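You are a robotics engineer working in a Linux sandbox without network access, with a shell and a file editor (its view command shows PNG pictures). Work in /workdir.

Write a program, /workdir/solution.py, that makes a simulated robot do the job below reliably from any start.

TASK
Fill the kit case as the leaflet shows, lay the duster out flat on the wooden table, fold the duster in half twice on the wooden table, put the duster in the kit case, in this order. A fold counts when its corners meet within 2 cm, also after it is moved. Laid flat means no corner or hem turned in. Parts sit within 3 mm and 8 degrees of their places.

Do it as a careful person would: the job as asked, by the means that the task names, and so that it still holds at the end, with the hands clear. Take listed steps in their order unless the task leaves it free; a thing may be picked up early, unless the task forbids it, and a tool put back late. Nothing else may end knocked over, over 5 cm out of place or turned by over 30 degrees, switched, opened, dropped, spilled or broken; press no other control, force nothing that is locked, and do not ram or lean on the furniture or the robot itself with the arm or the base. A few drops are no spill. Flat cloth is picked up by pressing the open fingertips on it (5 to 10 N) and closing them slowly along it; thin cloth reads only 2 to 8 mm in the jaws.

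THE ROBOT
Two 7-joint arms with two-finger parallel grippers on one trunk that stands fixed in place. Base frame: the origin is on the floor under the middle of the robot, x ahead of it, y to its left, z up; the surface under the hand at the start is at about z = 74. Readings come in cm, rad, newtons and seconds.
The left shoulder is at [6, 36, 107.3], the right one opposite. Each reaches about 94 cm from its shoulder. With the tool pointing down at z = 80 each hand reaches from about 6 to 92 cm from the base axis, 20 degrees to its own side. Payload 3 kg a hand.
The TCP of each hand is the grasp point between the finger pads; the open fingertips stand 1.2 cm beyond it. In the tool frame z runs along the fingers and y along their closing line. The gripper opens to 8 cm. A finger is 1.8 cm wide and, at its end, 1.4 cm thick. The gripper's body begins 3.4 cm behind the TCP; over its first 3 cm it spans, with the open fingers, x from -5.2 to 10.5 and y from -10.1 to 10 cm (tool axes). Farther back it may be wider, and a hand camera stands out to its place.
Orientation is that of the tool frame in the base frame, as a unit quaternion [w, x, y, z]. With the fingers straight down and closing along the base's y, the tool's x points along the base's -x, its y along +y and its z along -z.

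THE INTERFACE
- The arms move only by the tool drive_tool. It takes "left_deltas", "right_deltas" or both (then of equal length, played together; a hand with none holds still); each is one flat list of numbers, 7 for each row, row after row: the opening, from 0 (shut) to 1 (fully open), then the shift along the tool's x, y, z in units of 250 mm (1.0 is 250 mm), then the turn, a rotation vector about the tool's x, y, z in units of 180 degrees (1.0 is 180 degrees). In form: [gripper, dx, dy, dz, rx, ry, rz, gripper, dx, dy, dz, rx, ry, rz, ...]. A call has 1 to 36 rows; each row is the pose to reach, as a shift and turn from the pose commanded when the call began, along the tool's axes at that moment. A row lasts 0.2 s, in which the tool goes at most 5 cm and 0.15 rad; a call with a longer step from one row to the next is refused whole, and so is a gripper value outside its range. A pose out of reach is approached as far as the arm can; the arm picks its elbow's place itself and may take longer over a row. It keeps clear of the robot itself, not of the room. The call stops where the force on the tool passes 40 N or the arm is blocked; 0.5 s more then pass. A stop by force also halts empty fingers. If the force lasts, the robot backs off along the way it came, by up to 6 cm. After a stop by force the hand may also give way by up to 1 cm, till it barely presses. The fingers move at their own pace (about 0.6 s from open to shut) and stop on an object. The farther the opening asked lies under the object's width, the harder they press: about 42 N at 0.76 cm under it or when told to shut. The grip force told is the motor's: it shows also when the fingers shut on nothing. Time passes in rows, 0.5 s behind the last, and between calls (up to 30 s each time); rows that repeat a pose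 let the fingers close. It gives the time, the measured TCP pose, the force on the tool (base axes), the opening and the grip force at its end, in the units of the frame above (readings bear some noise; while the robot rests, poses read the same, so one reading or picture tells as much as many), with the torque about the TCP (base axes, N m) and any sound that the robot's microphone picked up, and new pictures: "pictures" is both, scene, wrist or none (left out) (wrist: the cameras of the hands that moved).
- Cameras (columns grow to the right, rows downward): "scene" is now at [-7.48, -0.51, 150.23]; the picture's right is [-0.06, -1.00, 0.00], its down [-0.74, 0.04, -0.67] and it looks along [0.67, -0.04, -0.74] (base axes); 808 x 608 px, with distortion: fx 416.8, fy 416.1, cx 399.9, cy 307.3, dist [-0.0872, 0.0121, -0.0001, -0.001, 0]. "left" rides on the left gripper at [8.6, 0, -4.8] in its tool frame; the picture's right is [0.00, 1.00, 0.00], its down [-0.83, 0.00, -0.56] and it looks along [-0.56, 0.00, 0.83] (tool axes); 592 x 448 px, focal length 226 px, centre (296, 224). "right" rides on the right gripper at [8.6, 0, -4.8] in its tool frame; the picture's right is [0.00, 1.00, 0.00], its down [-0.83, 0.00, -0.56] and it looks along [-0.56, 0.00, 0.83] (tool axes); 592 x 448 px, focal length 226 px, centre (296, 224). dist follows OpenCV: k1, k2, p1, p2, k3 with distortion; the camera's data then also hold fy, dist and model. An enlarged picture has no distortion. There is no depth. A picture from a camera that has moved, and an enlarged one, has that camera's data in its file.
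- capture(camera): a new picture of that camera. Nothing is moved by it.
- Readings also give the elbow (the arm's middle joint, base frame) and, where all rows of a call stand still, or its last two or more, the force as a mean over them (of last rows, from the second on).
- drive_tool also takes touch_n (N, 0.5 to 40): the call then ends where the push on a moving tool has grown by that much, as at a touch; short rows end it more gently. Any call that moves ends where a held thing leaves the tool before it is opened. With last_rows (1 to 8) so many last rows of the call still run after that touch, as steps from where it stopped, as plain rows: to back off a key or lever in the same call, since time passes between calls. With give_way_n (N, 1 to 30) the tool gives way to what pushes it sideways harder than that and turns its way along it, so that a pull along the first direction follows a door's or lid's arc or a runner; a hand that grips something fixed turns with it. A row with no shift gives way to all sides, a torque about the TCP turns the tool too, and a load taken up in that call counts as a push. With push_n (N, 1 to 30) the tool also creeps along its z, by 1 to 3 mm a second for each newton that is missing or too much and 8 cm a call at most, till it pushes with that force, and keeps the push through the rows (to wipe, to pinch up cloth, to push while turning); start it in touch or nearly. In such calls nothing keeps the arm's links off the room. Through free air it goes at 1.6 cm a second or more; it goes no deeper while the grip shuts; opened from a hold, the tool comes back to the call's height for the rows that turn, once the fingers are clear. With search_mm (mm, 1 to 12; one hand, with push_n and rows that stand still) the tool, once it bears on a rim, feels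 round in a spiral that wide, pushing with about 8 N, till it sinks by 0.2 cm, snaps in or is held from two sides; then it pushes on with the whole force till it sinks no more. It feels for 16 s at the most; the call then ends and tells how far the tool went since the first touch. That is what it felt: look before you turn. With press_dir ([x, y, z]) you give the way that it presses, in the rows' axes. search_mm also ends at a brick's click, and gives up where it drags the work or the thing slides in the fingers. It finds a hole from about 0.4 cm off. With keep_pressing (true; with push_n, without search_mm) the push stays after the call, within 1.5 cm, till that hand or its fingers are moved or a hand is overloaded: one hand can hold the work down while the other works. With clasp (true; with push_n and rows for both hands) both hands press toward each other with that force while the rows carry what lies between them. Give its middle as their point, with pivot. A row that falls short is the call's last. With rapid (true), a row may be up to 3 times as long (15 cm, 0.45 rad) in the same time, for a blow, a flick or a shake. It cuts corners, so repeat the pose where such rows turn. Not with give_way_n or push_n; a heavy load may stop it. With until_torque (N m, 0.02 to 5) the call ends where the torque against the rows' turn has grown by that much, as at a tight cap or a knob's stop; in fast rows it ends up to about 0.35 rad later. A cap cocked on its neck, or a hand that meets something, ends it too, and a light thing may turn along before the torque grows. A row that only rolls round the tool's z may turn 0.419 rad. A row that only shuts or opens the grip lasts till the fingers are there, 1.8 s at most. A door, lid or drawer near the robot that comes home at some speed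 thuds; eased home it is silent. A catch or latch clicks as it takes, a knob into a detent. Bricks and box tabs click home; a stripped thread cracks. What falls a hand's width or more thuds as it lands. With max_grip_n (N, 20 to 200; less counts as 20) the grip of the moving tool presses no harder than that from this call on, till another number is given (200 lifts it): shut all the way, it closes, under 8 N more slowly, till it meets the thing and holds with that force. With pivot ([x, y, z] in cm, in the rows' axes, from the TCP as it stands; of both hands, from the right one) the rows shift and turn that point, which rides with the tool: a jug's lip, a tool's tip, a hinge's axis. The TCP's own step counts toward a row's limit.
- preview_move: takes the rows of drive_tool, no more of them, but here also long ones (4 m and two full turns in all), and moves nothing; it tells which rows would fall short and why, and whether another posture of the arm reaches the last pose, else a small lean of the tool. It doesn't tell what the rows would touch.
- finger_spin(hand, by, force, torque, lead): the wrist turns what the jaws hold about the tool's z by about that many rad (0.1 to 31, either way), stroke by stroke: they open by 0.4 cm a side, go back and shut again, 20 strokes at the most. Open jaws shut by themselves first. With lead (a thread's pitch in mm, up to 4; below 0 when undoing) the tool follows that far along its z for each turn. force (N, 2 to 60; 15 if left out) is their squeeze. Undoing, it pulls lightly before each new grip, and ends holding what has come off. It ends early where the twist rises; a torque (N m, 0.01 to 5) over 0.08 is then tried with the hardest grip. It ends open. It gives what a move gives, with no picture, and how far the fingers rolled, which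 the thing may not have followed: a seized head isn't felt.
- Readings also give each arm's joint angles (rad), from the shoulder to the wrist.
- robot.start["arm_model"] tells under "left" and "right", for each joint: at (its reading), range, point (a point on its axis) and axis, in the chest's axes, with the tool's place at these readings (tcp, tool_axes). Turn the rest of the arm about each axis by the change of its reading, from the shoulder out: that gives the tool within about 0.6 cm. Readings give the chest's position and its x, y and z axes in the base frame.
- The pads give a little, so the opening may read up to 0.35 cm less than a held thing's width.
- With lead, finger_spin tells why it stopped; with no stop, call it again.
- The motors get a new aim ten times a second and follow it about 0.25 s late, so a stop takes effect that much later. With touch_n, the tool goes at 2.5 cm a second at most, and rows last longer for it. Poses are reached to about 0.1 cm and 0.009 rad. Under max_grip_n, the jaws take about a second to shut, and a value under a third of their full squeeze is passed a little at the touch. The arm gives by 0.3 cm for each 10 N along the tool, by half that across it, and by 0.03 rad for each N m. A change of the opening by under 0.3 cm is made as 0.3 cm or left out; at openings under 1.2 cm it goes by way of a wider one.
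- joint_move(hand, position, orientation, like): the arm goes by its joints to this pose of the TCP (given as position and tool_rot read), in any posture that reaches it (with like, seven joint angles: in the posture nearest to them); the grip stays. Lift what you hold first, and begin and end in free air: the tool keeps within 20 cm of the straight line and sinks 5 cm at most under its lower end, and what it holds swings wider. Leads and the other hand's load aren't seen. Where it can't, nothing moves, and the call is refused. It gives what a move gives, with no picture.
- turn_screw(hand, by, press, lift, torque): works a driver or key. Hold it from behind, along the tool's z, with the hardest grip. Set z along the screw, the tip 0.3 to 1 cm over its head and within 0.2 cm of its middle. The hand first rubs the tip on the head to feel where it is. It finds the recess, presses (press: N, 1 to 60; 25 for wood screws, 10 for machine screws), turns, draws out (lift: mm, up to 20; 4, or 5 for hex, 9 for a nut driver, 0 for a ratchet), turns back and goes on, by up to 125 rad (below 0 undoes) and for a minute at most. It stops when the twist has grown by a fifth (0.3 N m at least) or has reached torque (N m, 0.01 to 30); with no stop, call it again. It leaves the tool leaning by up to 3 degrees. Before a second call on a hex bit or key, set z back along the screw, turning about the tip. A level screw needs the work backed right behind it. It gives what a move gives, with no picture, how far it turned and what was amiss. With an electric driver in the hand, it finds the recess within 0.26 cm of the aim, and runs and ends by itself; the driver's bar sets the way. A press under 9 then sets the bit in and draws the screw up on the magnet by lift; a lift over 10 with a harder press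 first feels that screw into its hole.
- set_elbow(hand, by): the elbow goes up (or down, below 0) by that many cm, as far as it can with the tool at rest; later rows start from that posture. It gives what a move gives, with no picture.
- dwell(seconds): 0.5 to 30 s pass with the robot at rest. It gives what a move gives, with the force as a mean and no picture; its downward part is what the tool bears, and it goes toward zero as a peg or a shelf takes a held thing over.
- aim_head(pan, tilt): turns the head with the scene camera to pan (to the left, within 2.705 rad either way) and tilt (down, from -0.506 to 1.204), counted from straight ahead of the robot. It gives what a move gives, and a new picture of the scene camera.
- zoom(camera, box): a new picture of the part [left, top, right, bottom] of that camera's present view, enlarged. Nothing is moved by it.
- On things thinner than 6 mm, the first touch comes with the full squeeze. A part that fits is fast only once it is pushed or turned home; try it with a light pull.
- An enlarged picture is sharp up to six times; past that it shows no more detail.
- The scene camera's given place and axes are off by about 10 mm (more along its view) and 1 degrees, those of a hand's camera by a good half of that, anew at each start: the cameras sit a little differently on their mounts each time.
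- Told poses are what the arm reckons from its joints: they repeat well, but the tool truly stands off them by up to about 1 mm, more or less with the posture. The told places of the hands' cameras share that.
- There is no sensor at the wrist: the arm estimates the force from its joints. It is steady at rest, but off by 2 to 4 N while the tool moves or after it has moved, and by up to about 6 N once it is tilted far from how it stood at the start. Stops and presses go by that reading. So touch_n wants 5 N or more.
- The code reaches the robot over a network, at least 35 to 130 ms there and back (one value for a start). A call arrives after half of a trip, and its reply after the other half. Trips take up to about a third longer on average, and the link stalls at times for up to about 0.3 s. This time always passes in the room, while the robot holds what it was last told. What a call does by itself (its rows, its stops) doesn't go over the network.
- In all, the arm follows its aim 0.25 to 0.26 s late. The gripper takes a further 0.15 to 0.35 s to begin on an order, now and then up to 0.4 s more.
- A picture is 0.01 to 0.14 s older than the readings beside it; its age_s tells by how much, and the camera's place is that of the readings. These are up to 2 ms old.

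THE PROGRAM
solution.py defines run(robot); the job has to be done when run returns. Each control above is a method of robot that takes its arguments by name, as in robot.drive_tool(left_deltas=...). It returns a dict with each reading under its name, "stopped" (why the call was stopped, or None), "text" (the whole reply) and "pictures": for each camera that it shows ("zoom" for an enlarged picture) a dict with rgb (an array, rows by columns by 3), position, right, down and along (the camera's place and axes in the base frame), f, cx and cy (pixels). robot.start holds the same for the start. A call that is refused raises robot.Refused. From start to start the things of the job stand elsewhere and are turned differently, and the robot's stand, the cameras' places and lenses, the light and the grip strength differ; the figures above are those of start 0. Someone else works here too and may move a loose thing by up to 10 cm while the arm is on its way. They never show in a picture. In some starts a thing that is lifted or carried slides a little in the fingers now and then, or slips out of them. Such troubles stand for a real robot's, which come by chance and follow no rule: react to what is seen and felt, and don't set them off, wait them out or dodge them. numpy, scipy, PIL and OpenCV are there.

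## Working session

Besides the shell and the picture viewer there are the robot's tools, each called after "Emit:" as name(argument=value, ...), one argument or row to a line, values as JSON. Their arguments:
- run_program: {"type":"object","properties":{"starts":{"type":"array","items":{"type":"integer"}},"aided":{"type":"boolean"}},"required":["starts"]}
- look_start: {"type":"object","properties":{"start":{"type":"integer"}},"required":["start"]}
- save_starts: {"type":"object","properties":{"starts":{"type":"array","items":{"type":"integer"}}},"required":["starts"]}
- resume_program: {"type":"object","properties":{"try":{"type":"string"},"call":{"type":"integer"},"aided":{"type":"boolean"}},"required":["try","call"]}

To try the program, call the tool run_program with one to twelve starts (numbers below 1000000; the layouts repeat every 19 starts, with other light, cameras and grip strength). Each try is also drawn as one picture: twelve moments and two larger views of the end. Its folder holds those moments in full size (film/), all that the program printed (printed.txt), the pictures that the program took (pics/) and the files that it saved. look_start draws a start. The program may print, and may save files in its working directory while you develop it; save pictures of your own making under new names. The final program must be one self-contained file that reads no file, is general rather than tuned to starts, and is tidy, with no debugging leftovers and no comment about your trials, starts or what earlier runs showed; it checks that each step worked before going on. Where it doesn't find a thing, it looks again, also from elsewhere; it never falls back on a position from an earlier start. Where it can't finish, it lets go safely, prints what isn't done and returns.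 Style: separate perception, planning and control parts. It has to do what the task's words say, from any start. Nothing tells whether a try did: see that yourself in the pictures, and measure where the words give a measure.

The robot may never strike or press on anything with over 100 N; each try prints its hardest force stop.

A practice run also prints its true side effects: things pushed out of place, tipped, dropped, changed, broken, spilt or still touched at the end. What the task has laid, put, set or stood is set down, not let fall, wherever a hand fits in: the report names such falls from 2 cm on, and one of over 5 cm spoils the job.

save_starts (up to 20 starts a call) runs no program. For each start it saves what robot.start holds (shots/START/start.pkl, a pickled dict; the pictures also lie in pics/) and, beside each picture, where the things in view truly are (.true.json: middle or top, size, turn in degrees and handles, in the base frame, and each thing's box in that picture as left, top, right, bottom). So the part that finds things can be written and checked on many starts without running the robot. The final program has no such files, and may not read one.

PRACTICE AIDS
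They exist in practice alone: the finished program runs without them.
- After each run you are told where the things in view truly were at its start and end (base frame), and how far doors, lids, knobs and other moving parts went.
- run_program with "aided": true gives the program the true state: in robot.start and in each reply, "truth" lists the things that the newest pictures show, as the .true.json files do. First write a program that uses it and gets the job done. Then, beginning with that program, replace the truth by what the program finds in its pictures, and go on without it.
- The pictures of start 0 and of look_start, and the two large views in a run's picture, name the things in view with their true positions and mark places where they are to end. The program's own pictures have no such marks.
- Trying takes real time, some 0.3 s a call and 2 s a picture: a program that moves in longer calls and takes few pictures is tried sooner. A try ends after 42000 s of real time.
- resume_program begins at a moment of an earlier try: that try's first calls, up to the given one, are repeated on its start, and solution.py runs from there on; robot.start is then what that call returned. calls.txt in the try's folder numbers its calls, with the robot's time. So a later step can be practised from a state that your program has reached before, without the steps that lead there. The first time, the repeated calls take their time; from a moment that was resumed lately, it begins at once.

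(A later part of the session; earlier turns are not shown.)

```bash
cd /workdir; cat src/p_duster.py; cat src/z_run.py
```

```text
class DusterWork:
    """Lays the duster flat, folds it twice and puts it in the case."""
    HOLDING = 0.08                   # the least opening that shows cloth between the pads
    PATIENCE = 9000                  # seconds after which the duster isn't begun anew

    def __init__(self, place):
        self.place, self.arms, self.eyes, self.table = place, place.arms, place.eyes, place.table
        self.planner = DusterPlanner(place.table, place.case)
        self.arms.obstacles = self.planner.obstacles
        self.seen_at = self.table.left - 26
        self.trailing = 0.0          # 1 if the far hem trailed when the duster was last laid, -1 if the near
        self.slack = 0.0             # how much of its length that lay had to leave in wrinkles
        self.side = None             # the side that the hem lay on by which it was last laid
        self.overhangs = False       # whether so much of it hangs over the table's edge that it may slide off
        self.folded = False          # whether it has been folded since it was last drawn out
        self.gathered = {}           # for each hand, how thick the cloth was that it last kneaded together

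    # ---- looking

    def sheet_in(self, picture, z, counts=lambda places: True):
        """The outline at height z of that part of the duster which `counts`."""
        table = self.table
        plan = Plan(picture, (table.front - 5, table.right), (table.back, table.left), z, 0.125)
        plan.seen &= counts(plan.places)
        on_case = np.all(np.abs(self.place.case.local(plan.places)) < CASE_HALF + 1, axis=-1)
        return Sheet(plan, np.where(on_case, 0.3, 0.2))

    def find_case(self):
        """Measures the case anew, since it may have been moved; False if it can't be seen."""
        place = self.place
        place.make_room_for("right")
        found = any(place.remeasure_case(picture, []) for picture in place.case_views())
        self.planner = DusterPlanner(self.table, place.case)
        self.arms.obstacles = self.planner.obstacles
        return found

    def take_view(self):
        """Takes a hand right above where the duster was seen, and the other aside; returns the first."""
        table = self.table
        hand = "left" if self.seen_at > self.planner.case_side else "right"
        view = pulled_into_reach(hand, Pose((table.front + 15, max(self.seen_at, table.right + 22), 116), 0, 20))
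        aside = Pose((table.front + 4, np.clip(view.position[1] - 42, table.right + 20, -25), 110))
        step = {"left": view, "right": aside} if hand == "left" else {"left": self.place.park("left"), "right": view}
        if not self.place.go(step, opening=FULL_OPENING):
            return None
        for tangled in filter(self.arms.is_tangled, HANDS):
            self.arms.untangle(tangled, step[tangled])
        return hand

    def look(self, z=TABLE_Z + 0.2):
        """The duster's outline at height z, seen from right above it."""
        elsewhere = [self.place.case.middle[1], self.planner.lane - 10, self.planner.lane + 30]
        for _ in range(8):
            hand = self.take_view()
            picture = hand and self.eyes.look(hand)
            sheet = picture and self.sheet_in(picture, z)
            if not (sheet and sheet.found):
                self.seen_at = elsewhere.pop() if elsewhere else self.seen_at
            elif abs(sheet.middle[1] - self.seen_at) > 12:
                self.seen_at = sheet.middle[1]
            else:
                outline = np.c_[sheet.outline, np.full(len(sheet.outline), z)]
                closer = self.sheet_in(self.eyes.enlarge(hand, picture, outline, 2.0), z)
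                self.overhangs = np.sum(sheet.outline[:, 0] < self.table.front + 0.3) * OUTLINE_STEP > 12
                return closer if closer.found else sheet
        raise Unfinished("the duster can't be found")

    def see_stack(self, corner, outward, slope):
        """The layers at a corner of the folded duster in a slanting view, or None."""
        for step in self.planner.views(corner, outward * np.sign(slope), abs(slope))[:3]:
            (hand,) = step
            self.place.make_room_for(hand)
            if self.place.go(step, opening=FULL_OPENING):
                picture = self.eyes.enlarge(hand, self.eyes.look(hand), corner[None] - at(outward * 4, 0), 8.0)
                stack = Stack(picture, corner, outward)
                if stack.found:
                    return stack
        return None

    def gap(self, sheet, k, floor=TABLE_Z):
        """How far the duster's own corners are seen to lie apart at the k-th corner of its outline.

        One that stands up seems to reach farther when it is seen across the duster than from outside.
        """
        corners = sheet.quadrilateral()
        corner, outward = at(corners[k], floor + 0.1), heading(slant_of(corners) + 90 * k - 45)
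        outside, across = (self.see_stack(corner, outward, slope) for slope in (-0.7, 1.0))
        spread = outside.spread() if outside else 0.0
        height = (spread + across.outermost[0] - outside.outermost[0]) / 1.7 if outside and across else 0.0
        return max(spread, height - 0.2)

    def is_folded_once(self, sheet):
        return sheet.is_half() and all(self.gap(sheet, k) < 1.9 for k in (2, 3))

    def is_folded_twice(self, sheet):
        return sheet.is_quarter() and self.gap(sheet, 2) < 1.9

    # ---- taking and letting go

    def holds(self, hand):
        return self.arms.opening[hand] == 0 and self.arms.width(hand) > self.HOLDING

    def knead(self, pinches, shares, more=0.0):
        """Presses the fingertips on the cloth, and moves them along it through these shares of their opening."""
        now = self.arms.poses(pinches)
        rows = [{hand: pose.shifted(pose.axes[:, 1] * 0.03 * (k % 2)) for hand, pose in now.items()}
                for k in range(len(shares))]
        openings = [{hand: pinch.opening * share for hand, pinch in pinches.items()} for share in shares]
        push = max(6.0, *(pinch.push for pinch in pinches.values())) + more
        if not self.arms.press(rows, openings, push, max_grip_n=30):
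            self.arms.send([self.arms.poses(pinches)], openings[-1:])

    def sweep_shut(self, hands):
        """Lowers the open fingertips till they touch, and closes them without pressing."""
        for hand in hands:
            self.arms.shift([hand], UP * -1.1, pace=0.12, touch_n=5)
        self.arms.jaws(hands, 0.0, 4, max_grip_n=200)

    def pinch(self, pinches, more=0.0):
        """Pinches the cloth, with so much `more` pressure; False if the hands can't get there."""
        start = {hand: pose.shifted(UP * 0.55) for hand, pose in poses_of(pinches).items()}
        if not self.place.approach(start, {hand: pinch.opening for hand, pinch in pinches.items()}):
            self.planner.refused += poses_of(pinches).items()
            return False
        pressed = {hand: pinch for hand, pinch in pinches.items() if pinch.push or more}
        if pressed:
            self.knead(pressed, (1, 1, 1, 1, 0.85, 0.7, 0.55, 0.4, 0.2, 0, 0), more)
            self.gathered.update({hand: self.arms.width(hand) for hand in pressed})
        swept = [hand for hand in pinches if hand not in pressed]
        if swept:
            self.sweep_shut(swept)
        self.arms.shift(pinches, UP * 0.6, max_grip_n=200)
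        return True

    def take(self, pinches):
        """Pinches up the cloth, once more with a hand that comes up empty; True if all hands hold it."""
        if len(pinches) == 1 and not any(map(self.holds, HANDS)):
            self.place.make_room_for(*pinches)
        if self.pinch(pinches):
            empty = {hand: pinch for hand, pinch in pinches.items() if not self.holds(hand)}
            if not empty or (self.pinch(empty, 3.0) and all(self.holds(hand) for hand in pinches)):
                self.planner.refused = []
                return True
        self.set_down()
        return False

    def release(self, hands, opening=7.0):
        self.arms.jaws(hands, opening)
        self.arms.rise(hands, 82, pace=2.5)

    def carry(self, steps, pace):
        """Takes the duster through steps; if that fails, sets it down."""
        if all(map(self.holds, steps[0])) and self.arms.move(*steps, pace=pace) and all(map(self.holds, steps[-1])):
            return True
        self.set_down()
        return False

    def set_down(self):
        """Lets the duster go on the table: where it is, if it has hardly left it, else on a free spot."""
        arms, holding = self.arms, [hand for hand in HANDS if self.holds(hand)]
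        spot, poses = np.array([self.table.front + 18, self.planner.lane + 5]), arms.poses(holding)
        if holding and not self.overhangs and all(
                pose.position[2] < 83 and self.table.holds(pose.position, 2)
                and pose.position[1] > self.planner.case_side + 3 for pose in poses.values()):
            arms.move(landed(poses), pace=2.0)
        elif len(holding) == 2:
            pair = Pair(poses)
            arms.move(*pair.swing(spot, 92, 92), pair.step(spot, PINCH_Z + 1.5), pace=2.5)
        elif holding:
            self.place.make_room_for(*holding)
            arms.rise(holding, 100)
            arms.move(*({hand: leaned_into_reach(hand, Pose(at(spot, z), WRIST_MIDDLE[hand])) for hand in holding}
                        for z in (105, PINCH_Z + 3)), pace=2.5)
        self.release(HANDS)
        self.seen_at = spot[1]

    # ---- laying flat

    def drag_out(self, sheet, tips):
        """Hangs the duster from the first tip in reach and draws it along the table.

        Returns where that tip ends, if the duster was drawn out in full.
        """
        if self.folded:              # farther in, the fingers get the top layer alone
            tips = [tip.shifted(tip.inward * 3.5) for tip in tips]
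        for hand, tip in itertools.product(HANDS, tips):
            pinches = cheapest(self.planner.pinches(hand, sheet, tip))
            if pinches:
                break
        else:
            raise Unfinished("the duster lies out of reach")
        steps = self.planner.drag(hand)
        up = leaned_into_reach(hand, pinches[0].pose.raised_to(92 if hand == "left" else 112))
        if not (self.take({hand: pinches[0]}) and self.carry([{hand: up}], 3.5) and self.carry(steps[:1], 3.5)
                and self.carry(steps[1:], 2.5)):
            return None
        head = self.arms.pose(hand).position[:2]
        self.release([hand], 4.0)
        self.seen_at, self.trailing, self.side, self.folded = head[1] - 18, 0.0, None, False
        return head if hand == "left" else None

    def seek_tip(self, hand, expected):
        """The pinch for a tip that may have moved from the expected one; None if the hand can't get there."""
        pose = expected.pose
        site, view = pose.position[:2], pose.shifted(at(heading(pose.yaw) * -3, 0)).raised_to(87)
        if not self.place.go({hand: view}, opening=FULL_OPENING):
            return None
        sheet = self.sheet_in(self.eyes.look(hand), TABLE_Z + 0.2,
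                              lambda places: np.linalg.norm(places - site, axis=-1) < 18)
        tips = sheet.found and cheapest((dist(tip.place, site) + tip.angle / 10, tip)
                                        for tip in sheet.tips if dist(tip.place, site) < 13)
        choices = self.planner.pinches(hand, sheet, tips[0], 2.5) if tips else [(0, expected)]
        for pinch in cheapest((cost + abs(wrap(pinch.pose.yaw - pose.yaw)) / 25, pinch) for cost, pinch in choices
                              if abs(wrap(pinch.pose.yaw - pose.yaw)) < 90):
            if self.arms.can_follow([{hand: pinch.pose.raised_to(84)}, {hand: pinch.pose.shifted(UP * 0.55)}]):
                return pinch
        return None

    def take_in_turn(self, plan):
        """Takes the far tip, swings it aside till the other hand has room, and takes the near tip."""
        far, near, first = plan.far, plan.near, plan.pinches[plan.far]
        if not (self.take({far: first}) and self.carry([{far: first.pose.shifted(UP * 4)}], 3.5)):
            return False
        for held in plan.holds:
            if not self.carry([{far: held[far]}], 3.5):
                return False
            second = self.seek_tip(near, plan.pinches[near])
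            if second:
                plan.held = {**held, near: second.pose}
                return self.take({near: second})
        self.set_down()
        return False

    def spread(self, plan):
        arms = self.arms
        if (self.take_in_turn(plan) if plan.in_turn else self.take(plan.pinches)) and self.carry(plan.lift(), 3.5):
            arms.move(plan.stretched(), pace=0.4, touch_n=6)
            if self.carry(plan.lay(Pair(arms.poses()).span - 0.9), 2.0):
                self.release(HANDS)
                self.seen_at, self.trailing, self.slack = plan.lane, -plan.way, plan.slack

    def likely_hems(self, sheet, turn_over):
        """The pairs of tips to lay the duster by, the best first.

        What is turned in at a hem stays so while that hem is held. So the hems take turns, and the
        nearly open duster is turned the same way from one lay to the next: each of them gets to trail.
        The table's edge wipes its underside alone. Laid by its near hem, it comes to lie the other face up.
        """
        costs = {0: 0.0, 1: 0.2, -1: 0.2, 2: 0.6 if sheet.area < 900 else 3.0}
        if self.side is not None:
            costs[2 if self.side == 2 else 0] += 3.0
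        if self.side in (1, -1) and sheet.area > 900:
            costs[-self.side] += 1.0
        if turn_over:
            costs[2] = -2.0
        rated = [(cost + costs[side_of(a, b)], (a, b)) for cost, a, b in hems(sheet) if cost < 1.2]
        return cheapest(choice for choice in rated if choice[0] < 2.2)

    def lay_by_hem(self, sheet, turn_over):
        """Lays the duster by its likeliest hem, after sliding that within good reach; False if there is none."""
        for tips in self.likely_hems(sheet, turn_over)[:4]:
            strokes = self.planner.fetches(sheet, tips)
            if strokes is None:
                continue
            for hand, press, shift in filter(None, strokes):
                self.stroke({hand: press}, {hand: shift})
            if any(strokes):
                sheet = self.look()
                tips = [sheet.tip_near(tip.place + (stroke[2][:2] if stroke else 0))
                        for tip, stroke in zip(tips, strokes)]
            plan = dist(*(tip.place for tip in tips)) > 15 and (
                self.planner.spread(sheet, *tips, True, 0.0) or self.planner.spread(sheet, *tips, True))
            if plan:
                self.spread(plan)
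                self.side = side_of(*tips)
            return True
        return False

    def stroke(self, presses, shifts, turn=0.0):
        """Presses fingertips on the cloth, and slides and turns them with it."""
        if len(presses) == 1:
            self.place.make_room_for(*presses)
        start = {hand: pose.shifted(UP * 0.45) for hand, pose in poses_of(presses).items()}
        openings = {hand: press.opening for hand, press in presses.items()}
        if self.place.approach(start, openings, 81):
            now, longest = self.arms.poses(presses), max(map(np.linalg.norm, shifts.values()))
            shares = np.r_[np.zeros(6), np.linspace(0, 1, min(3 + int(max(longest / 0.7, abs(turn) / 2)), 29)), 1]
            rows = [{hand: pose.shifted(shifts[hand] * share).turned(UP, turn * share) for hand, pose in now.items()}
                    for share in shares]
            self.arms.press(rows, [openings] * len(rows), max(press.push for press in presses.values()))
            self.arms.rise(presses, 81, pace=2.0)

    def smooth(self, sheet):
        """Draws the corners of a nearly flat duster out, two at a time."""
        for presses, shifts in self.planner.smoothing(sheet):
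            self.stroke(presses, shifts)
        self.trailing = 0.0

    def open_kite(self, sheet, head):
        """Lays the duster by the tip that it was drawn out by, and a point of its flank; False if it can't."""
        tip = sheet.tip_near(head)
        plan = self.planner.spread(sheet, tip, kite_flank(sheet, tip), False)
        if plan:
            self.spread(plan)
        return bool(plan)

    def is_slack(self, sheet, before):
        """Whether smoothing is worth while, after it gave these areas."""
        least = min(before[-1] + 15, 1060) if before else 930 - 30 * self.slack
        return len(before) < 2 and sheet.area > least and sheet.bluntness() < 2.2

    def lay_flat(self):
        """Draws the duster out, lays it by its hems and smooths it; returns the plan for its first fold."""
        head, best, idle, near, smoothed, may_turn = None, 700.0, 3, 0, [], True
        while self.arms.readings["time"] < self.PATIENCE:
            sheet = self.look()
            near += sheet.area > 1030
            if sheet.area > 1060 and sheet.shortfall() < min(0.5 + 0.025 * near, 0.65):
                plan = self.planner.first_fold(sheet.quadrilateral(), self.trailing)
                if plan:
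                    return plan
            if self.is_slack(sheet, smoothed):
                self.smooth(sheet)
                smoothed.append(sheet.area)
                continue
            best, idle = (sheet.area, 0) if sheet.area > best + 40 else (best, idle + 1)
            smoothed, self.slack = [], 0.0
            if head is not None:
                laid = self.open_kite(sheet, head)
            elif may_turn and idle >= 4 and sheet.area > 1030:
                laid, best, may_turn = self.lay_by_hem(sheet, True), 0.0, False
            else:
                laid = sheet.area > 300 and idle < (5 if sheet.area > 800 else 3) and self.lay_by_hem(sheet, False)
            tips = likely_corners(sheet)[:4] + [sheet.tip_at(sheet.outline[:, 0].argmin())]
            if head is not None:
                tips.sort(key=lambda tip: -dist(tip.place, head))
            head = None
            if not laid:
                head, best, may_turn = self.drag_out(sheet, tips), 0.0, True
        raise Unfinished("the duster won't lie flat and neat")

    # ---- folding

    def slide_to_edge(self, sheet, plan_slide, offset):
        """Draws the folded duster along the table till a corner overhangs; returns its corners then, or None."""
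        for leeway in (0.6, 0.6, 0.8, 1.2):
            corners = sheet.folded_corners()
            slide = plan_slide(corners, offset, leeway)
            if not slide:
                return corners if slide is None else None
            self.stroke(*slide)
            sheet = self.look()
        return None

    def take_at_edge(self, is_neat, plan_slide, take):
        """Slides the duster to the table's edge if it is neatly folded, and takes it; returns the plan, or None."""
        for attempt, offset in enumerate(np.array([(0, 0), (-0.5, 2.5)])):
            sheet = self.look()
            corners = self.slide_to_edge(sheet, plan_slide, offset) if attempt or is_neat(sheet) else None
            plan = None if corners is None else take(corners)
            if plan or corners is None:
                return plan
        return None

    def scoop(self, plan):
        """Closes the jaws on an overhanging corner; False if the hand can't get there."""
        arms, (above, *way) = self.arms, plan.way_in()
        self.place.make_room_for(plan.hand)
        if not (self.place.go(above, opening=FULL_OPENING) and arms.can_reach(way)):
            return False
        if arms.move(way[0], pace=0.5, touch_n=10) and arms.move(*way[1:], pace=0.7):
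            arms.play(plan.closing())
            return True
        arms.move(way[0], above, pace=1.5)
        return False

    def grips(self, hand, layers):
        """Whether so many layers of cloth lie flat between the pads."""
        return abs(self.arms.width(hand) - 0.05 - 0.0975 * layers) < 0.06

    def take_middle(self, plan):
        """Pinches both ends of the middle line, and once more where the cloth comes up in more than one ridge."""
        if not self.take(plan.pinches):
            return False
        crooked = {hand: pinch for hand, pinch in plan.pinches.items() if self.gathered[hand] > 0.325}
        if not crooked:
            return True
        self.knead(crooked, (0, 0, 0, 0, 0.2, 0.4, 0.55, 0.7, 0.85, 1, 1.1, 1.1))
        return self.take({hand: pinch.shifted(at(heading(pinch.pose.yaw) * -0.5, 0))
                          for hand, pinch in crooked.items()})

    def first_fold(self, plan):
        """Lays the flat duster down doubled, and pushes its crease over."""
        self.trailing, self.side, self.folded = 0.0, None, True
        if self.take_middle(plan) and self.carry(plan.lift(), 2.2) and self.carry(plan.lay(), 1.6):
            self.arms.play(plan.push_over())
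            self.seen_at = plan.centre[1]

    def take_end(self, corners):
        """Takes the right end of the duster, folded once, in both hands; returns the plan for it, or None."""
        plan = next((plan for plan in self.planner.turnovers(corners) if self.scoop(plan.scoop)), None)
        if plan is None:
            return None
        if self.grips("left", 2) and any(self.pinch({"right": plan.pinch}, more) and self.holds("right")
                                         for more in (0, 3)):
            return plan
        self.release(["right"])
        self.arms.play(plan.scoop.undoing())
        return None

    def aim(self, plan):
        """Looks where the end that stays lies now; False if it isn't there."""
        end = np.array([at(corner - plan.along * back, TABLE_Z) for corner in (plan.near, plan.far) for back in (0, 8)])
        sheet = self.sheet_in(self.eyes.enlarge("left", self.eyes.look("left"), end, 4.0), TABLE_Z + 0.3,
                              lambda places: (plan.near - places) @ plan.along < 9)
        if not sheet.found:
            return False
        _, far, near, _ = sheet.quadrilateral()
        if dist(near, plan.near) > 5 or abs(dist(near, far) - HALF_FOLD) > 2:
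            return False
        plan.aim_at(near, near + unit(far - near) * HALF_FOLD)
        return True

    def second_fold(self):
        """Carries one end of the duster, folded once, over on to the other; True if it gets there."""
        plan = self.take_at_edge(self.is_folded_once, self.planner.slide_half, self.take_end)
        if not (plan and self.carry(plan.rise(), 1.6)):
            return False
        if not self.aim(plan):
            self.set_down()
            return False
        if not self.carry(plan.fall(), 1.2):
            return False
        self.arms.play(plan.letting_go("right"))
        self.place.make_room_for("left")
        self.arms.play(plan.letting_go("left"))
        self.seen_at = plan.near[1] - 9
        return True

    # ---- putting it away

    def take_corners(self, corners):
        """Takes the duster, folded twice, by its four corners; returns the plan for it, or None."""
        self.find_case()
        plan = next(filter(self.scoop, self.planner.scoops(corners)), None)
        if plan is None or self.grips("right", 4):
            return plan
        self.arms.play(plan.undoing())
        return None

    def stow(self):
        """Lays the folded duster in the tray; True if it gets there."""
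        plan = self.take_at_edge(self.is_folded_twice, self.planner.slide_quarter, self.take_corners)
        if plan is None:
            return False
        over, *lay = self.planner.stow(plan)
        if not (self.carry(plan.lift() + [over], 2.0) and self.carry(lay, 1.4)):
            return False
        return self.arms.play(self.planner.leave(plan))

    def is_stowed(self):
        self.find_case()
        self.seen_at = self.place.case.middle[1]
        sheet = self.look(TRAY_Z + 0.4)
        return self.planner.is_stowed(sheet) and self.gap(sheet, 2, TRAY_Z) < 2.2

    def run(self):
        """Goes through the steps, and begins anew from the flat duster where one of them goes wrong."""
        while True:
            self.find_case()
            self.first_fold(self.lay_flat())
            if self.second_fold() and self.stow() and self.is_stowed():
                return


def run(robot):
    place = Workplace(robot)
    jobs = {"filling the kit case": KitWork, "folding the duster and putting it in the case": DusterWork}
    try:
        place.survey()
        for name, work in list(jobs.items()):
            work(place).run()
            del jobs[name]
    except (Unfinished, robot.Refused) as trouble:
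        print(f"Not done: {', '.join(jobs)} ({trouble}).")
    place.stand_clear()
```

```bash
cd /workdir; head -c 1500 runs/089_start400/calls.txt; echo; sed -n 3000,3012p runs/089_start400/calls.txt | cut -c1-300; ls runs/089_start400/pics | sed -n 500,520p; cat runs/089_start400/pics/$(ls runs/089_start400/pics | grep json | sed -n 300p)
```

```text
1 0.1 s preview_move
2 3.6 s drive_tool
3 3.7 s capture
4 4.0 s preview_move
5 5.0 s set_elbow
6 6.3 s set_elbow
7 9.7 s drive_tool
8 9.7 s capture
9 9.8 s capture
10 9.9 s zoom
11 10.0 s preview_move
12 12.7 s drive_tool
13 14.4 s drive_tool
14 14.5 s capture
15 14.6 s zoom
16 17.9 s drive_tool
17 18.0 s capture
18 18.1 s zoom
19 22.9 s drive_tool
20 22.9 s capture
21 23.0 s zoom
22 23.2 s preview_move
23 26.9 s drive_tool
24 30.6 s drive_tool
25 30.6 s capture
26 30.7 s zoom
27 33.9 s drive_tool
28 34.0 s capture
29 34.0 s zoom
30 36.1 s drive_tool
31 36.1 s capture
32 36.2 s zoom
33 37.3 s preview_move
34 42.6 s drive_tool
35 42.7 s preview_move
36 43.7 s set_elbow
37 47.6 s drive_tool
38 47.7 s capture
39 48.2 s zoom
40 52.2 s preview_move
41 55.4 s drive_tool
42 55.4 s capture
43 57.5 s preview_move
44 61.4 s drive_tool
45 61.5 s capture
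46 61.5 s zoom
47 63.3 s drive_tool
48 66.0 s drive_tool
49 67.2 s drive_tool
50 68.1 s drive_tool
51 68.2 s preview_move
52 71.0 s drive_tool
53 71.0 s capture
54 71.1 s zoom
55 72.2 s drive_tool
56 77.0 s drive_tool
57 78.2 s drive_tool
58 80.0 s drive_tool
59 81.4 s drive_tool
60 85.1 s drive_tool
61 86.9 s drive_tool
62 87.0 s preview_move
63 93.1 s drive_tool
64 93.2 s capture
65 93.8 s zoom
66 95.6 s preview_move
67 97.7 s drive_tool
68 97.7 s capture
69 97.8 s zoom
70 99.4 s drive_tool
71 101.3 s drive_tool
72 102.5 s drive_tool
73 103.5 s drive_tool
74 103.6 s preview_move
75 110.0 s drive_tool
76 110.1 s capture
77 110.1 s zoom

3000 5165.5 s drive_tool
3001 5173.2 s drive_tool
3002 5173.9 s drive_tool
3003 5174.8 s drive_tool
3004 5177.1 s drive_tool
3005 5177.2 s preview_move
3006 5180.1 s drive_tool
3007 5180.2 s capture
3008 5180.4 s preview_move
3009 5180.5 s preview_move
3010 5182.6 s drive_tool
3011 5183.6 s drive_tool
3012 5184.6 s drive_tool
2411_left.png
2412_zoom.json
2412_zoom.png
2425_left.json
2425_left.png
2426_zoom.json
2426_zoom.png
2431_right.json
2431_right.png
2432_zoom.json
2432_zoom.png
2435_left.json
2435_left.png
2436_zoom.json
2436_zoom.png
243_right.json
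243_right.png
244_zoom.json
244_zoom.png
2455_left.json
2455_left.png
{"position": [65.52, -56.32, 92.61], "right": [0.9772, -0.2121, 0.0015], "down": [-0.1589, -0.7273, 0.6677], "along": [-0.1405, -0.6527, -0.7445], "f": 904.7, "cx": 304.0, "cy": 330.0, "age_s": 0.091}
```

View /workdir/runs/089_start400/film.png

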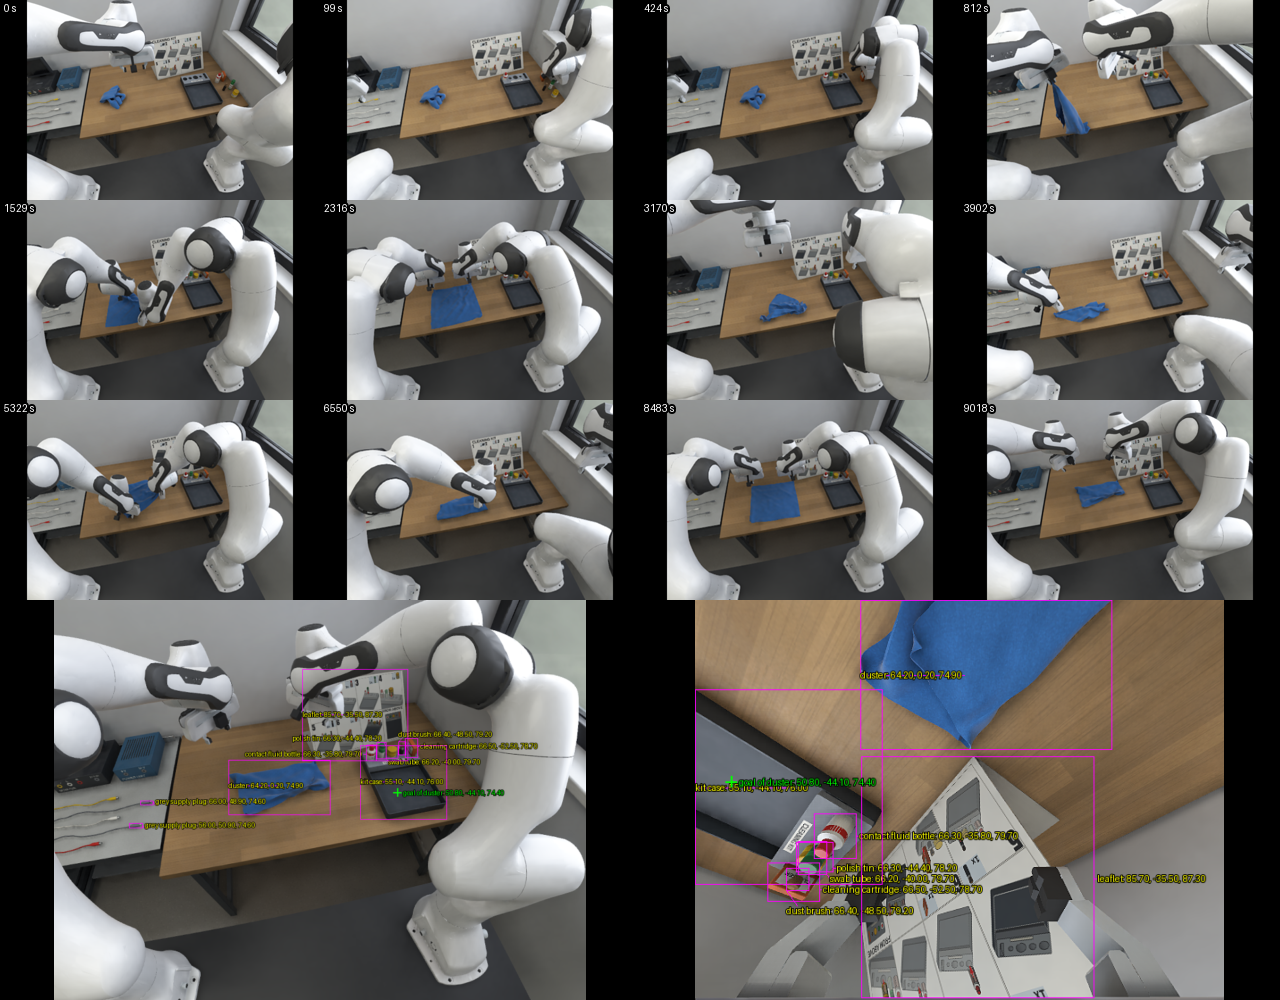

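```bash
cd /workdir; cat src/e_sheet.py; cat src/b_pictures.py
```

```text
# ---- the duster

DUSTER_SIDE = 33.3
HALF_FOLD = DUSTER_SIDE / 2
OUTLINE_STEP = 0.25


class Tip:
    """A convex corner of the duster's outline; `crisp` if two hems lie flat and meet in it."""

    def __init__(self, index, place, angle, inward, runs=(0.0, 0.0), crisp=False):
        self.index, self.place, self.angle, self.inward = index, place, angle, inward
        self.runs, self.crisp = runs, crisp

    def shifted(self, shift):
        return Tip(self.index, self.place + shift, self.angle, self.inward)


class Sheet:
    """The duster's outline as it is seen from above."""

    def __init__(self, plan, threshold):
        self.low, self.cell = plan.low, plan.cell
        blue = cv2.GaussianBlur(blueness(plan.rgb), (0, 0), 1) * plan.seen
        mask = ndimage.binary_opening(blue > threshold, iterations=2)
        mask = ndimage.binary_fill_holes(largest_patch(mask, blue > 0.33))
        self.area = mask.sum() * self.cell ** 2
        self.found = self.area > 60
        if not self.found:
            return
        self.middle = plan.places[mask].mean(0)
        self.inside = self.cell * np.where(mask, ndimage.distance_transform_edt(mask) - 0.5,
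                                           0.5 - ndimage.distance_transform_edt(~mask))
        self.outline = self.trace(mask)
        self.tips = self.find_tips()

    def trace(self, mask):
        """Evenly spaced points round the mask, counter-clockwise."""
        contours = cv2.findContours(np.uint8(mask), cv2.RETR_EXTERNAL, cv2.CHAIN_APPROX_NONE)[0]
        ring = self.low + self.cell * max(contours, key=len)[:, 0, ::-1]
        if cv2.contourArea(np.float32(ring), True) < 0:
            ring = ring[::-1]
        ring = ndimage.uniform_filter1d(ring, 3, axis=0, mode="wrap")
        way = np.r_[0, np.cumsum(np.linalg.norm(np.diff(ring, axis=0), axis=1))]
        steps = np.arange(0, way[-1], OUTLINE_STEP)
        return np.stack([np.interp(steps, way, ring[:, k]) for k in (0, 1)], 1)

    def depth(self, points):
        """How far points lie inside the outline."""
        cells = (np.asarray(points, float)[..., :2] - self.low) / self.cell
        return ndimage.map_coordinates(self.inside, np.moveaxis(np.atleast_2d(cells), -1, 0),
                                       order=1, cval=-9.0)

    def stretch(self, first, count):
        return self.outline[(first + np.sign(count) * np.arange(abs(count) + 1)) % len(self.outline)]

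    @staticmethod
    def bulge(line):
        """How far a stretch of the outline strays from its chord."""
        return float(np.abs((line - line[0]) @ perp(unit(line[-1] - line[0]))).max())

    def straight_run(self, index, way):
        count = 8
        while count < 150 and self.bulge(self.stretch(index, way * (count + 4))) < 0.8:
            count += 4
        return count * OUTLINE_STEP

    def find_tips(self, span=12):
        ahead, behind = (np.roll(self.outline, k, 0) - self.outline for k in (-span, span))
        angles = np.degrees(np.arctan2(behind[:, 1], behind[:, 0])
                            - np.arctan2(ahead[:, 1], ahead[:, 0])) % 360
        sharpest = ndimage.minimum_filter1d(angles, 2 * span + 1, mode="wrap")
        return [Tip(i, self.outline[i], angles[i], heading(bearing(ahead[i]) + angles[i] / 2),
                    (self.straight_run(i, -1), self.straight_run(i, 1)), self.is_crisp(i))
                for i in np.flatnonzero((angles == sharpest) & (angles < 140))]

    def is_crisp(self, index):
        sides = [self.stretch(index + 4 * way, 28 * way) for way in (-1, 1)]
        normals = [perp(unit(side[-6:].mean(0) - side[:6].mean(0))) for side in sides]
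        across = [side @ normal for side, normal in zip(sides, normals)]
        apex = np.linalg.lstsq(normals, np.mean(across, axis=1), rcond=None)[0]
        return (max(np.abs(values - values.mean()).max() for values in across) < 0.19
                and abs(normals[0] @ normals[1]) < 0.3 and dist(apex, self.outline[index]) < 0.55)

    def tip_near(self, point):
        return min(self.tips, key=lambda tip: dist(tip.place, point[:2]))

    def tip_at(self, index):
        """Any point of the outline, treated as a tip."""
        index %= len(self.outline)
        along = unit(self.stretch(index, 8)[-1] - self.stretch(index, -8)[-1])
        return Tip(index, self.outline[index], 180.0, perp(along))

    def quadrilateral(self):
        """The corners of the four straight lines that most of the outline follows.

        They run counter-clockwise from the far right one.
        """
        box = cv2.boxPoints(cv2.minAreaRect(np.float32(self.outline)))
        angles = wrap(bearing(box[1] - box[0]), 90) + np.array([0.0, 90, 180, 270])
        offsets = (self.outline @ heading(angles)).max(0)
        for _ in range(3):
            side = (self.outline @ heading(angles) - offsets).argmax(1)
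            fit = optimize.least_squares(
                lambda q: np.r_[(self.outline * heading(q[4:][side]).T).sum(1) - q[side],
                                (q[4:] - angles) / 20],
                [*offsets, *angles], loss="soft_l1", f_scale=0.2).x
            offsets, angles = fit[:4], fit[4:]
        return np.array([np.linalg.solve(heading(angles[[k - 1, k]]).T, offsets[[k - 1, k]])
                         for k in range(4)])

    def folded_corners(self):
        """The corners of the folded duster. The near ones are reckoned from the far, since they may droop."""
        corners = self.quadrilateral()
        for far, near in ((0, 3), (1, 2)):
            corners[near] = corners[far] + unit(corners[near] - corners[far]) * HALF_FOLD
        return corners

    def sides(self):
        corners = self.quadrilateral()
        return np.linalg.norm(corners - np.roll(corners, 1, 0), axis=1)

    def bluntness(self):
        """How far the outline keeps away from a corner of its four sides, at its worst."""
        return float(-self.depth(self.quadrilateral()).min())

    def shortfall(self):
        """How far the outline falls short of the duster's full spread, at its worst."""
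        corners = self.quadrilateral()
        rim = np.linspace(corners, np.roll(corners, 1, 0), 20).reshape(-1, 2)
        return float(max(-self.depth(rim).min(), (DUSTER_SIDE - self.sides().min()) * 0.6))

    def measures(self, least, most):
        """Whether the right, far, left and near side and the area lie between these bounds."""
        sizes = np.r_[self.sides(), self.area]
        return bool(np.all((sizes > least) & (sizes < most)))

    def is_half(self):
        """Whether the outline is that of the duster neatly folded once, along the table's edge."""
        return self.measures([16.0, 32.5, 16.0, 32.5, 535], [17.1, 34.1, 17.1, 34.2, 572])

    def is_quarter(self, leeway=0.0):
        """Whether the outline is that of the duster neatly folded twice, within so much leeway."""
        return self.measures([16.1 - leeway] * 4 + [274 - 9 * leeway],
                             np.add([17.3, 17.3, 17.6, 17.3, 292], leeway / 2))


class Stack:
    """The corners of the folded duster's layers in a slanting view, measured outward and aside from `corner`."""
    CELL = 0.06

    def __init__(self, picture, corner, outward):
        spans = np.arange(-6.5, 4, self.CELL), np.arange(-4.5, 4.5, self.CELL)
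        self.places = np.stack(np.meshgrid(*spans, indexing="ij"), -1)
        rgb = picture.sample(picture.project(corner + self.places @ [at(outward, 0), at(perp(outward), 0)]))
        soft = cv2.GaussianBlur(rgb, (0, 0), 1)
        blue = (blueness(soft) > 0.3) | (soft[..., 2] - soft[..., 0] > 40)
        self.cloth = ndimage.binary_fill_holes(largest_patch(ndimage.binary_opening(blue, iterations=2)))
        self.shade = np.log(brightness(rgb) + 10)
        self.found = self.cloth.mean() > 0.1
        self.outermost = max(self.places[self.cloth], key=lambda place: place[0], default=None)

    def hem_ends(self, side):
        """For each place, how clearly a layer's hem runs back from it to one side."""
        slopes = np.stack([ndimage.gaussian_filter(self.shade, 1.0, order=order) for order in ((1, 0), (0, 1))], -1)
        lines = []
        for way in (heading(180 - side * angle) for angle in range(24, 80, 5)):
            step = np.float32(slopes @ perp(way) * side)
            step = np.clip(step - cv2.GaussianBlur(step, (0, 0), 4), -0.03, 0.03)
            lines.append(np.mean([ndimage.shift(step, -way * cells, order=1) for cells in range(2, 25, 2)], axis=0))
        return np.max(lines, axis=0)

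    def spread(self):
        """How far the tips of the layers lie from the outermost, as seen from outside."""
        near = ndimage.binary_dilation(self.cloth, iterations=2) & np.all(np.abs(self.places) < [4.5, 2.8], axis=-1)
        wedge = cv2.GaussianBlur(np.minimum(self.hem_ends(-1), self.hem_ends(1)) * near, (0, 0), 1.5)
        tips = self.places[(wedge == ndimage.maximum_filter(wedge, 9)) & (wedge > 0.019)]
        return max((dist(tip, self.outermost) for tip in tips), default=0.0)


# =====================================================================================
# Perception
# =====================================================================================

class Picture:
    """A picture free of distortion, with the place and axes of its camera."""

    def __init__(self, rgb, position, axes, f, centre):
        self.rgb, self.position, self.axes, self.f, self.centre = rgb, position, axes, f, centre

    @staticmethod
    def read(data):
        axes = Rotation.from_matrix([data["right"], data["down"], data["along"]]).as_matrix()
        return Picture(np.ascontiguousarray(data["rgb"], np.float32),
                       np.array(data["position"], float), axes, data["f"],
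                       np.array([data["cx"], data["cy"]]))

    def remounted(self, mount):
        """The same picture from a camera shifted (cm) and turned (rad) along its own axes."""
        return Picture(self.rgb, self.position + mount[:3] @ self.axes,
                       Rotation.from_rotvec(mount[3:6]).as_matrix() @ self.axes,
                       self.f, self.centre)

    def tinted(self, gains):
        return Picture(self.rgb * np.float32(gains), self.position, self.axes, self.f, self.centre)

    def above_fingers(self):
        """The part of a hand's whole picture that its fingers leave free."""
        return Picture(self.rgb[:int(0.645 * len(self.rgb))], self.position, self.axes, self.f, self.centre)

    def painted(self, things, colour):
        """The picture with convex things, given by points, painted over."""
        rgb = self.rgb.copy()
        for points in things:
            cv2.fillConvexPoly(rgb, cv2.convexHull(np.int32(self.project(points))), colour.tolist())
        return Picture(rgb, self.position, self.axes, self.f, self.centre)

    @property
    def size(self):
        return np.array(self.rgb.shape[1::-1])

    def project(self, points):
        seen = (np.asarray(points, float) - self.position) @ self.axes.T
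        return self.f * seen[..., :2] / np.maximum(seen[..., 2:], 1e-2) + self.centre

    def rays(self, pixels):
        flat = (np.asarray(pixels, float) - self.centre) / self.f
        return np.concatenate([flat, np.ones_like(flat[..., :1])], -1) @ self.axes

    def on_level(self, pixels, z):
        rays = self.rays(pixels)
        return self.position + rays * (z - self.position[2]) / np.minimum(rays[..., 2:], -1e-6)

    def shows(self, pixels, margin=1.0):
        return np.all((pixels > margin) & (pixels < self.size - margin), axis=-1)

    def sample(self, pixels, image=None):
        where = np.float32(pixels - 0.5)
        return cv2.remap(self.rgb if image is None else image, where[..., 0], where[..., 1],
                         cv2.INTER_LINEAR)

    def box_round(self, points, margin=6):
        pixels = self.project(points)
        low = np.clip(pixels.min(0) - margin, 0, self.size - 16)
        high = np.clip(pixels.max(0) + margin, low + 16, self.size)
        return [int(v) for v in (*low, *high)]


class Plan:
    """A level plane as seen from straight above: rows run along x, columns along y."""

    def __init__(self, picture, low, high, z, cell):
        self.low, self.cell = np.array(low, float), cell
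        x, y = np.meshgrid(np.arange(low[0], high[0], cell), np.arange(low[1], high[1], cell),
                           indexing="ij")
        self.places = np.stack([x, y], -1)
        pixels = picture.project(np.stack([x, y, np.full_like(x, z)], -1))
        self.seen = picture.shows(pixels)
        self.rgb = picture.sample(pixels)


def trace_edges(picture, image, points, normals, reach, signed=True):
    """Finds a model's edges in `image`, within `reach` cm along their normals.

    With `signed`, only steps that rise along the normal count. Returns for each point the
    pixel of the edge, the direction across it, the pixels per cm and the step's strength.
    """
    start = picture.project(points)
    along = (picture.project(points + normals * 0.01) - start) / 0.01
    scale = np.linalg.norm(along, axis=1)
    offsets = np.linspace(-reach, reach, 41)
    pixels = start[:, None] + along[:, None] * offsets[None, :, None]
    profile = picture.sample(pixels, image).reshape(len(points), len(offsets), -1)
    blur = np.clip(0.7 / (np.median(scale) * (offsets[1] - offsets[0])), 0.7, 6)
    slope = ndimage.gaussian_filter1d(profile, blur, axis=1, order=1, mode="nearest") * blur
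    slope = np.maximum(slope[..., 0], 0) if signed else np.linalg.norm(slope, axis=2)
    best = np.argmax(slope * (1 - 0.4 * (offsets / reach) ** 2), axis=1).clip(1, len(offsets) - 2)
    before, peak, after = (slope[np.arange(len(points)), best + k] for k in (-1, 0, 1))
    between = np.clip(0.5 * (after - before) / np.maximum(2 * peak - before - after, 1e-6), -1, 1)
    found = offsets[best] + between * (offsets[1] - offsets[0])
    strength = peak * picture.shows(pixels).all(1) * (np.abs(found) < 0.9 * reach)
    return start + along * found[:, None], along / scale[:, None], scale, strength


def brightness(rgb):
    return rgb.mean(-1)


def blueness(rgb):
    return (rgb[..., 2] - rgb[..., 0]) / (rgb[..., 2] + rgb[..., 0] + 20)


def largest_patch(mask, weight=None):
    labels, count = ndimage.label(mask)
    if count == 0:
        return mask
    sizes = ndimage.sum(mask if weight is None else weight, labels, np.arange(1, count + 1))
    return labels == 1 + np.argmax(sizes)
```

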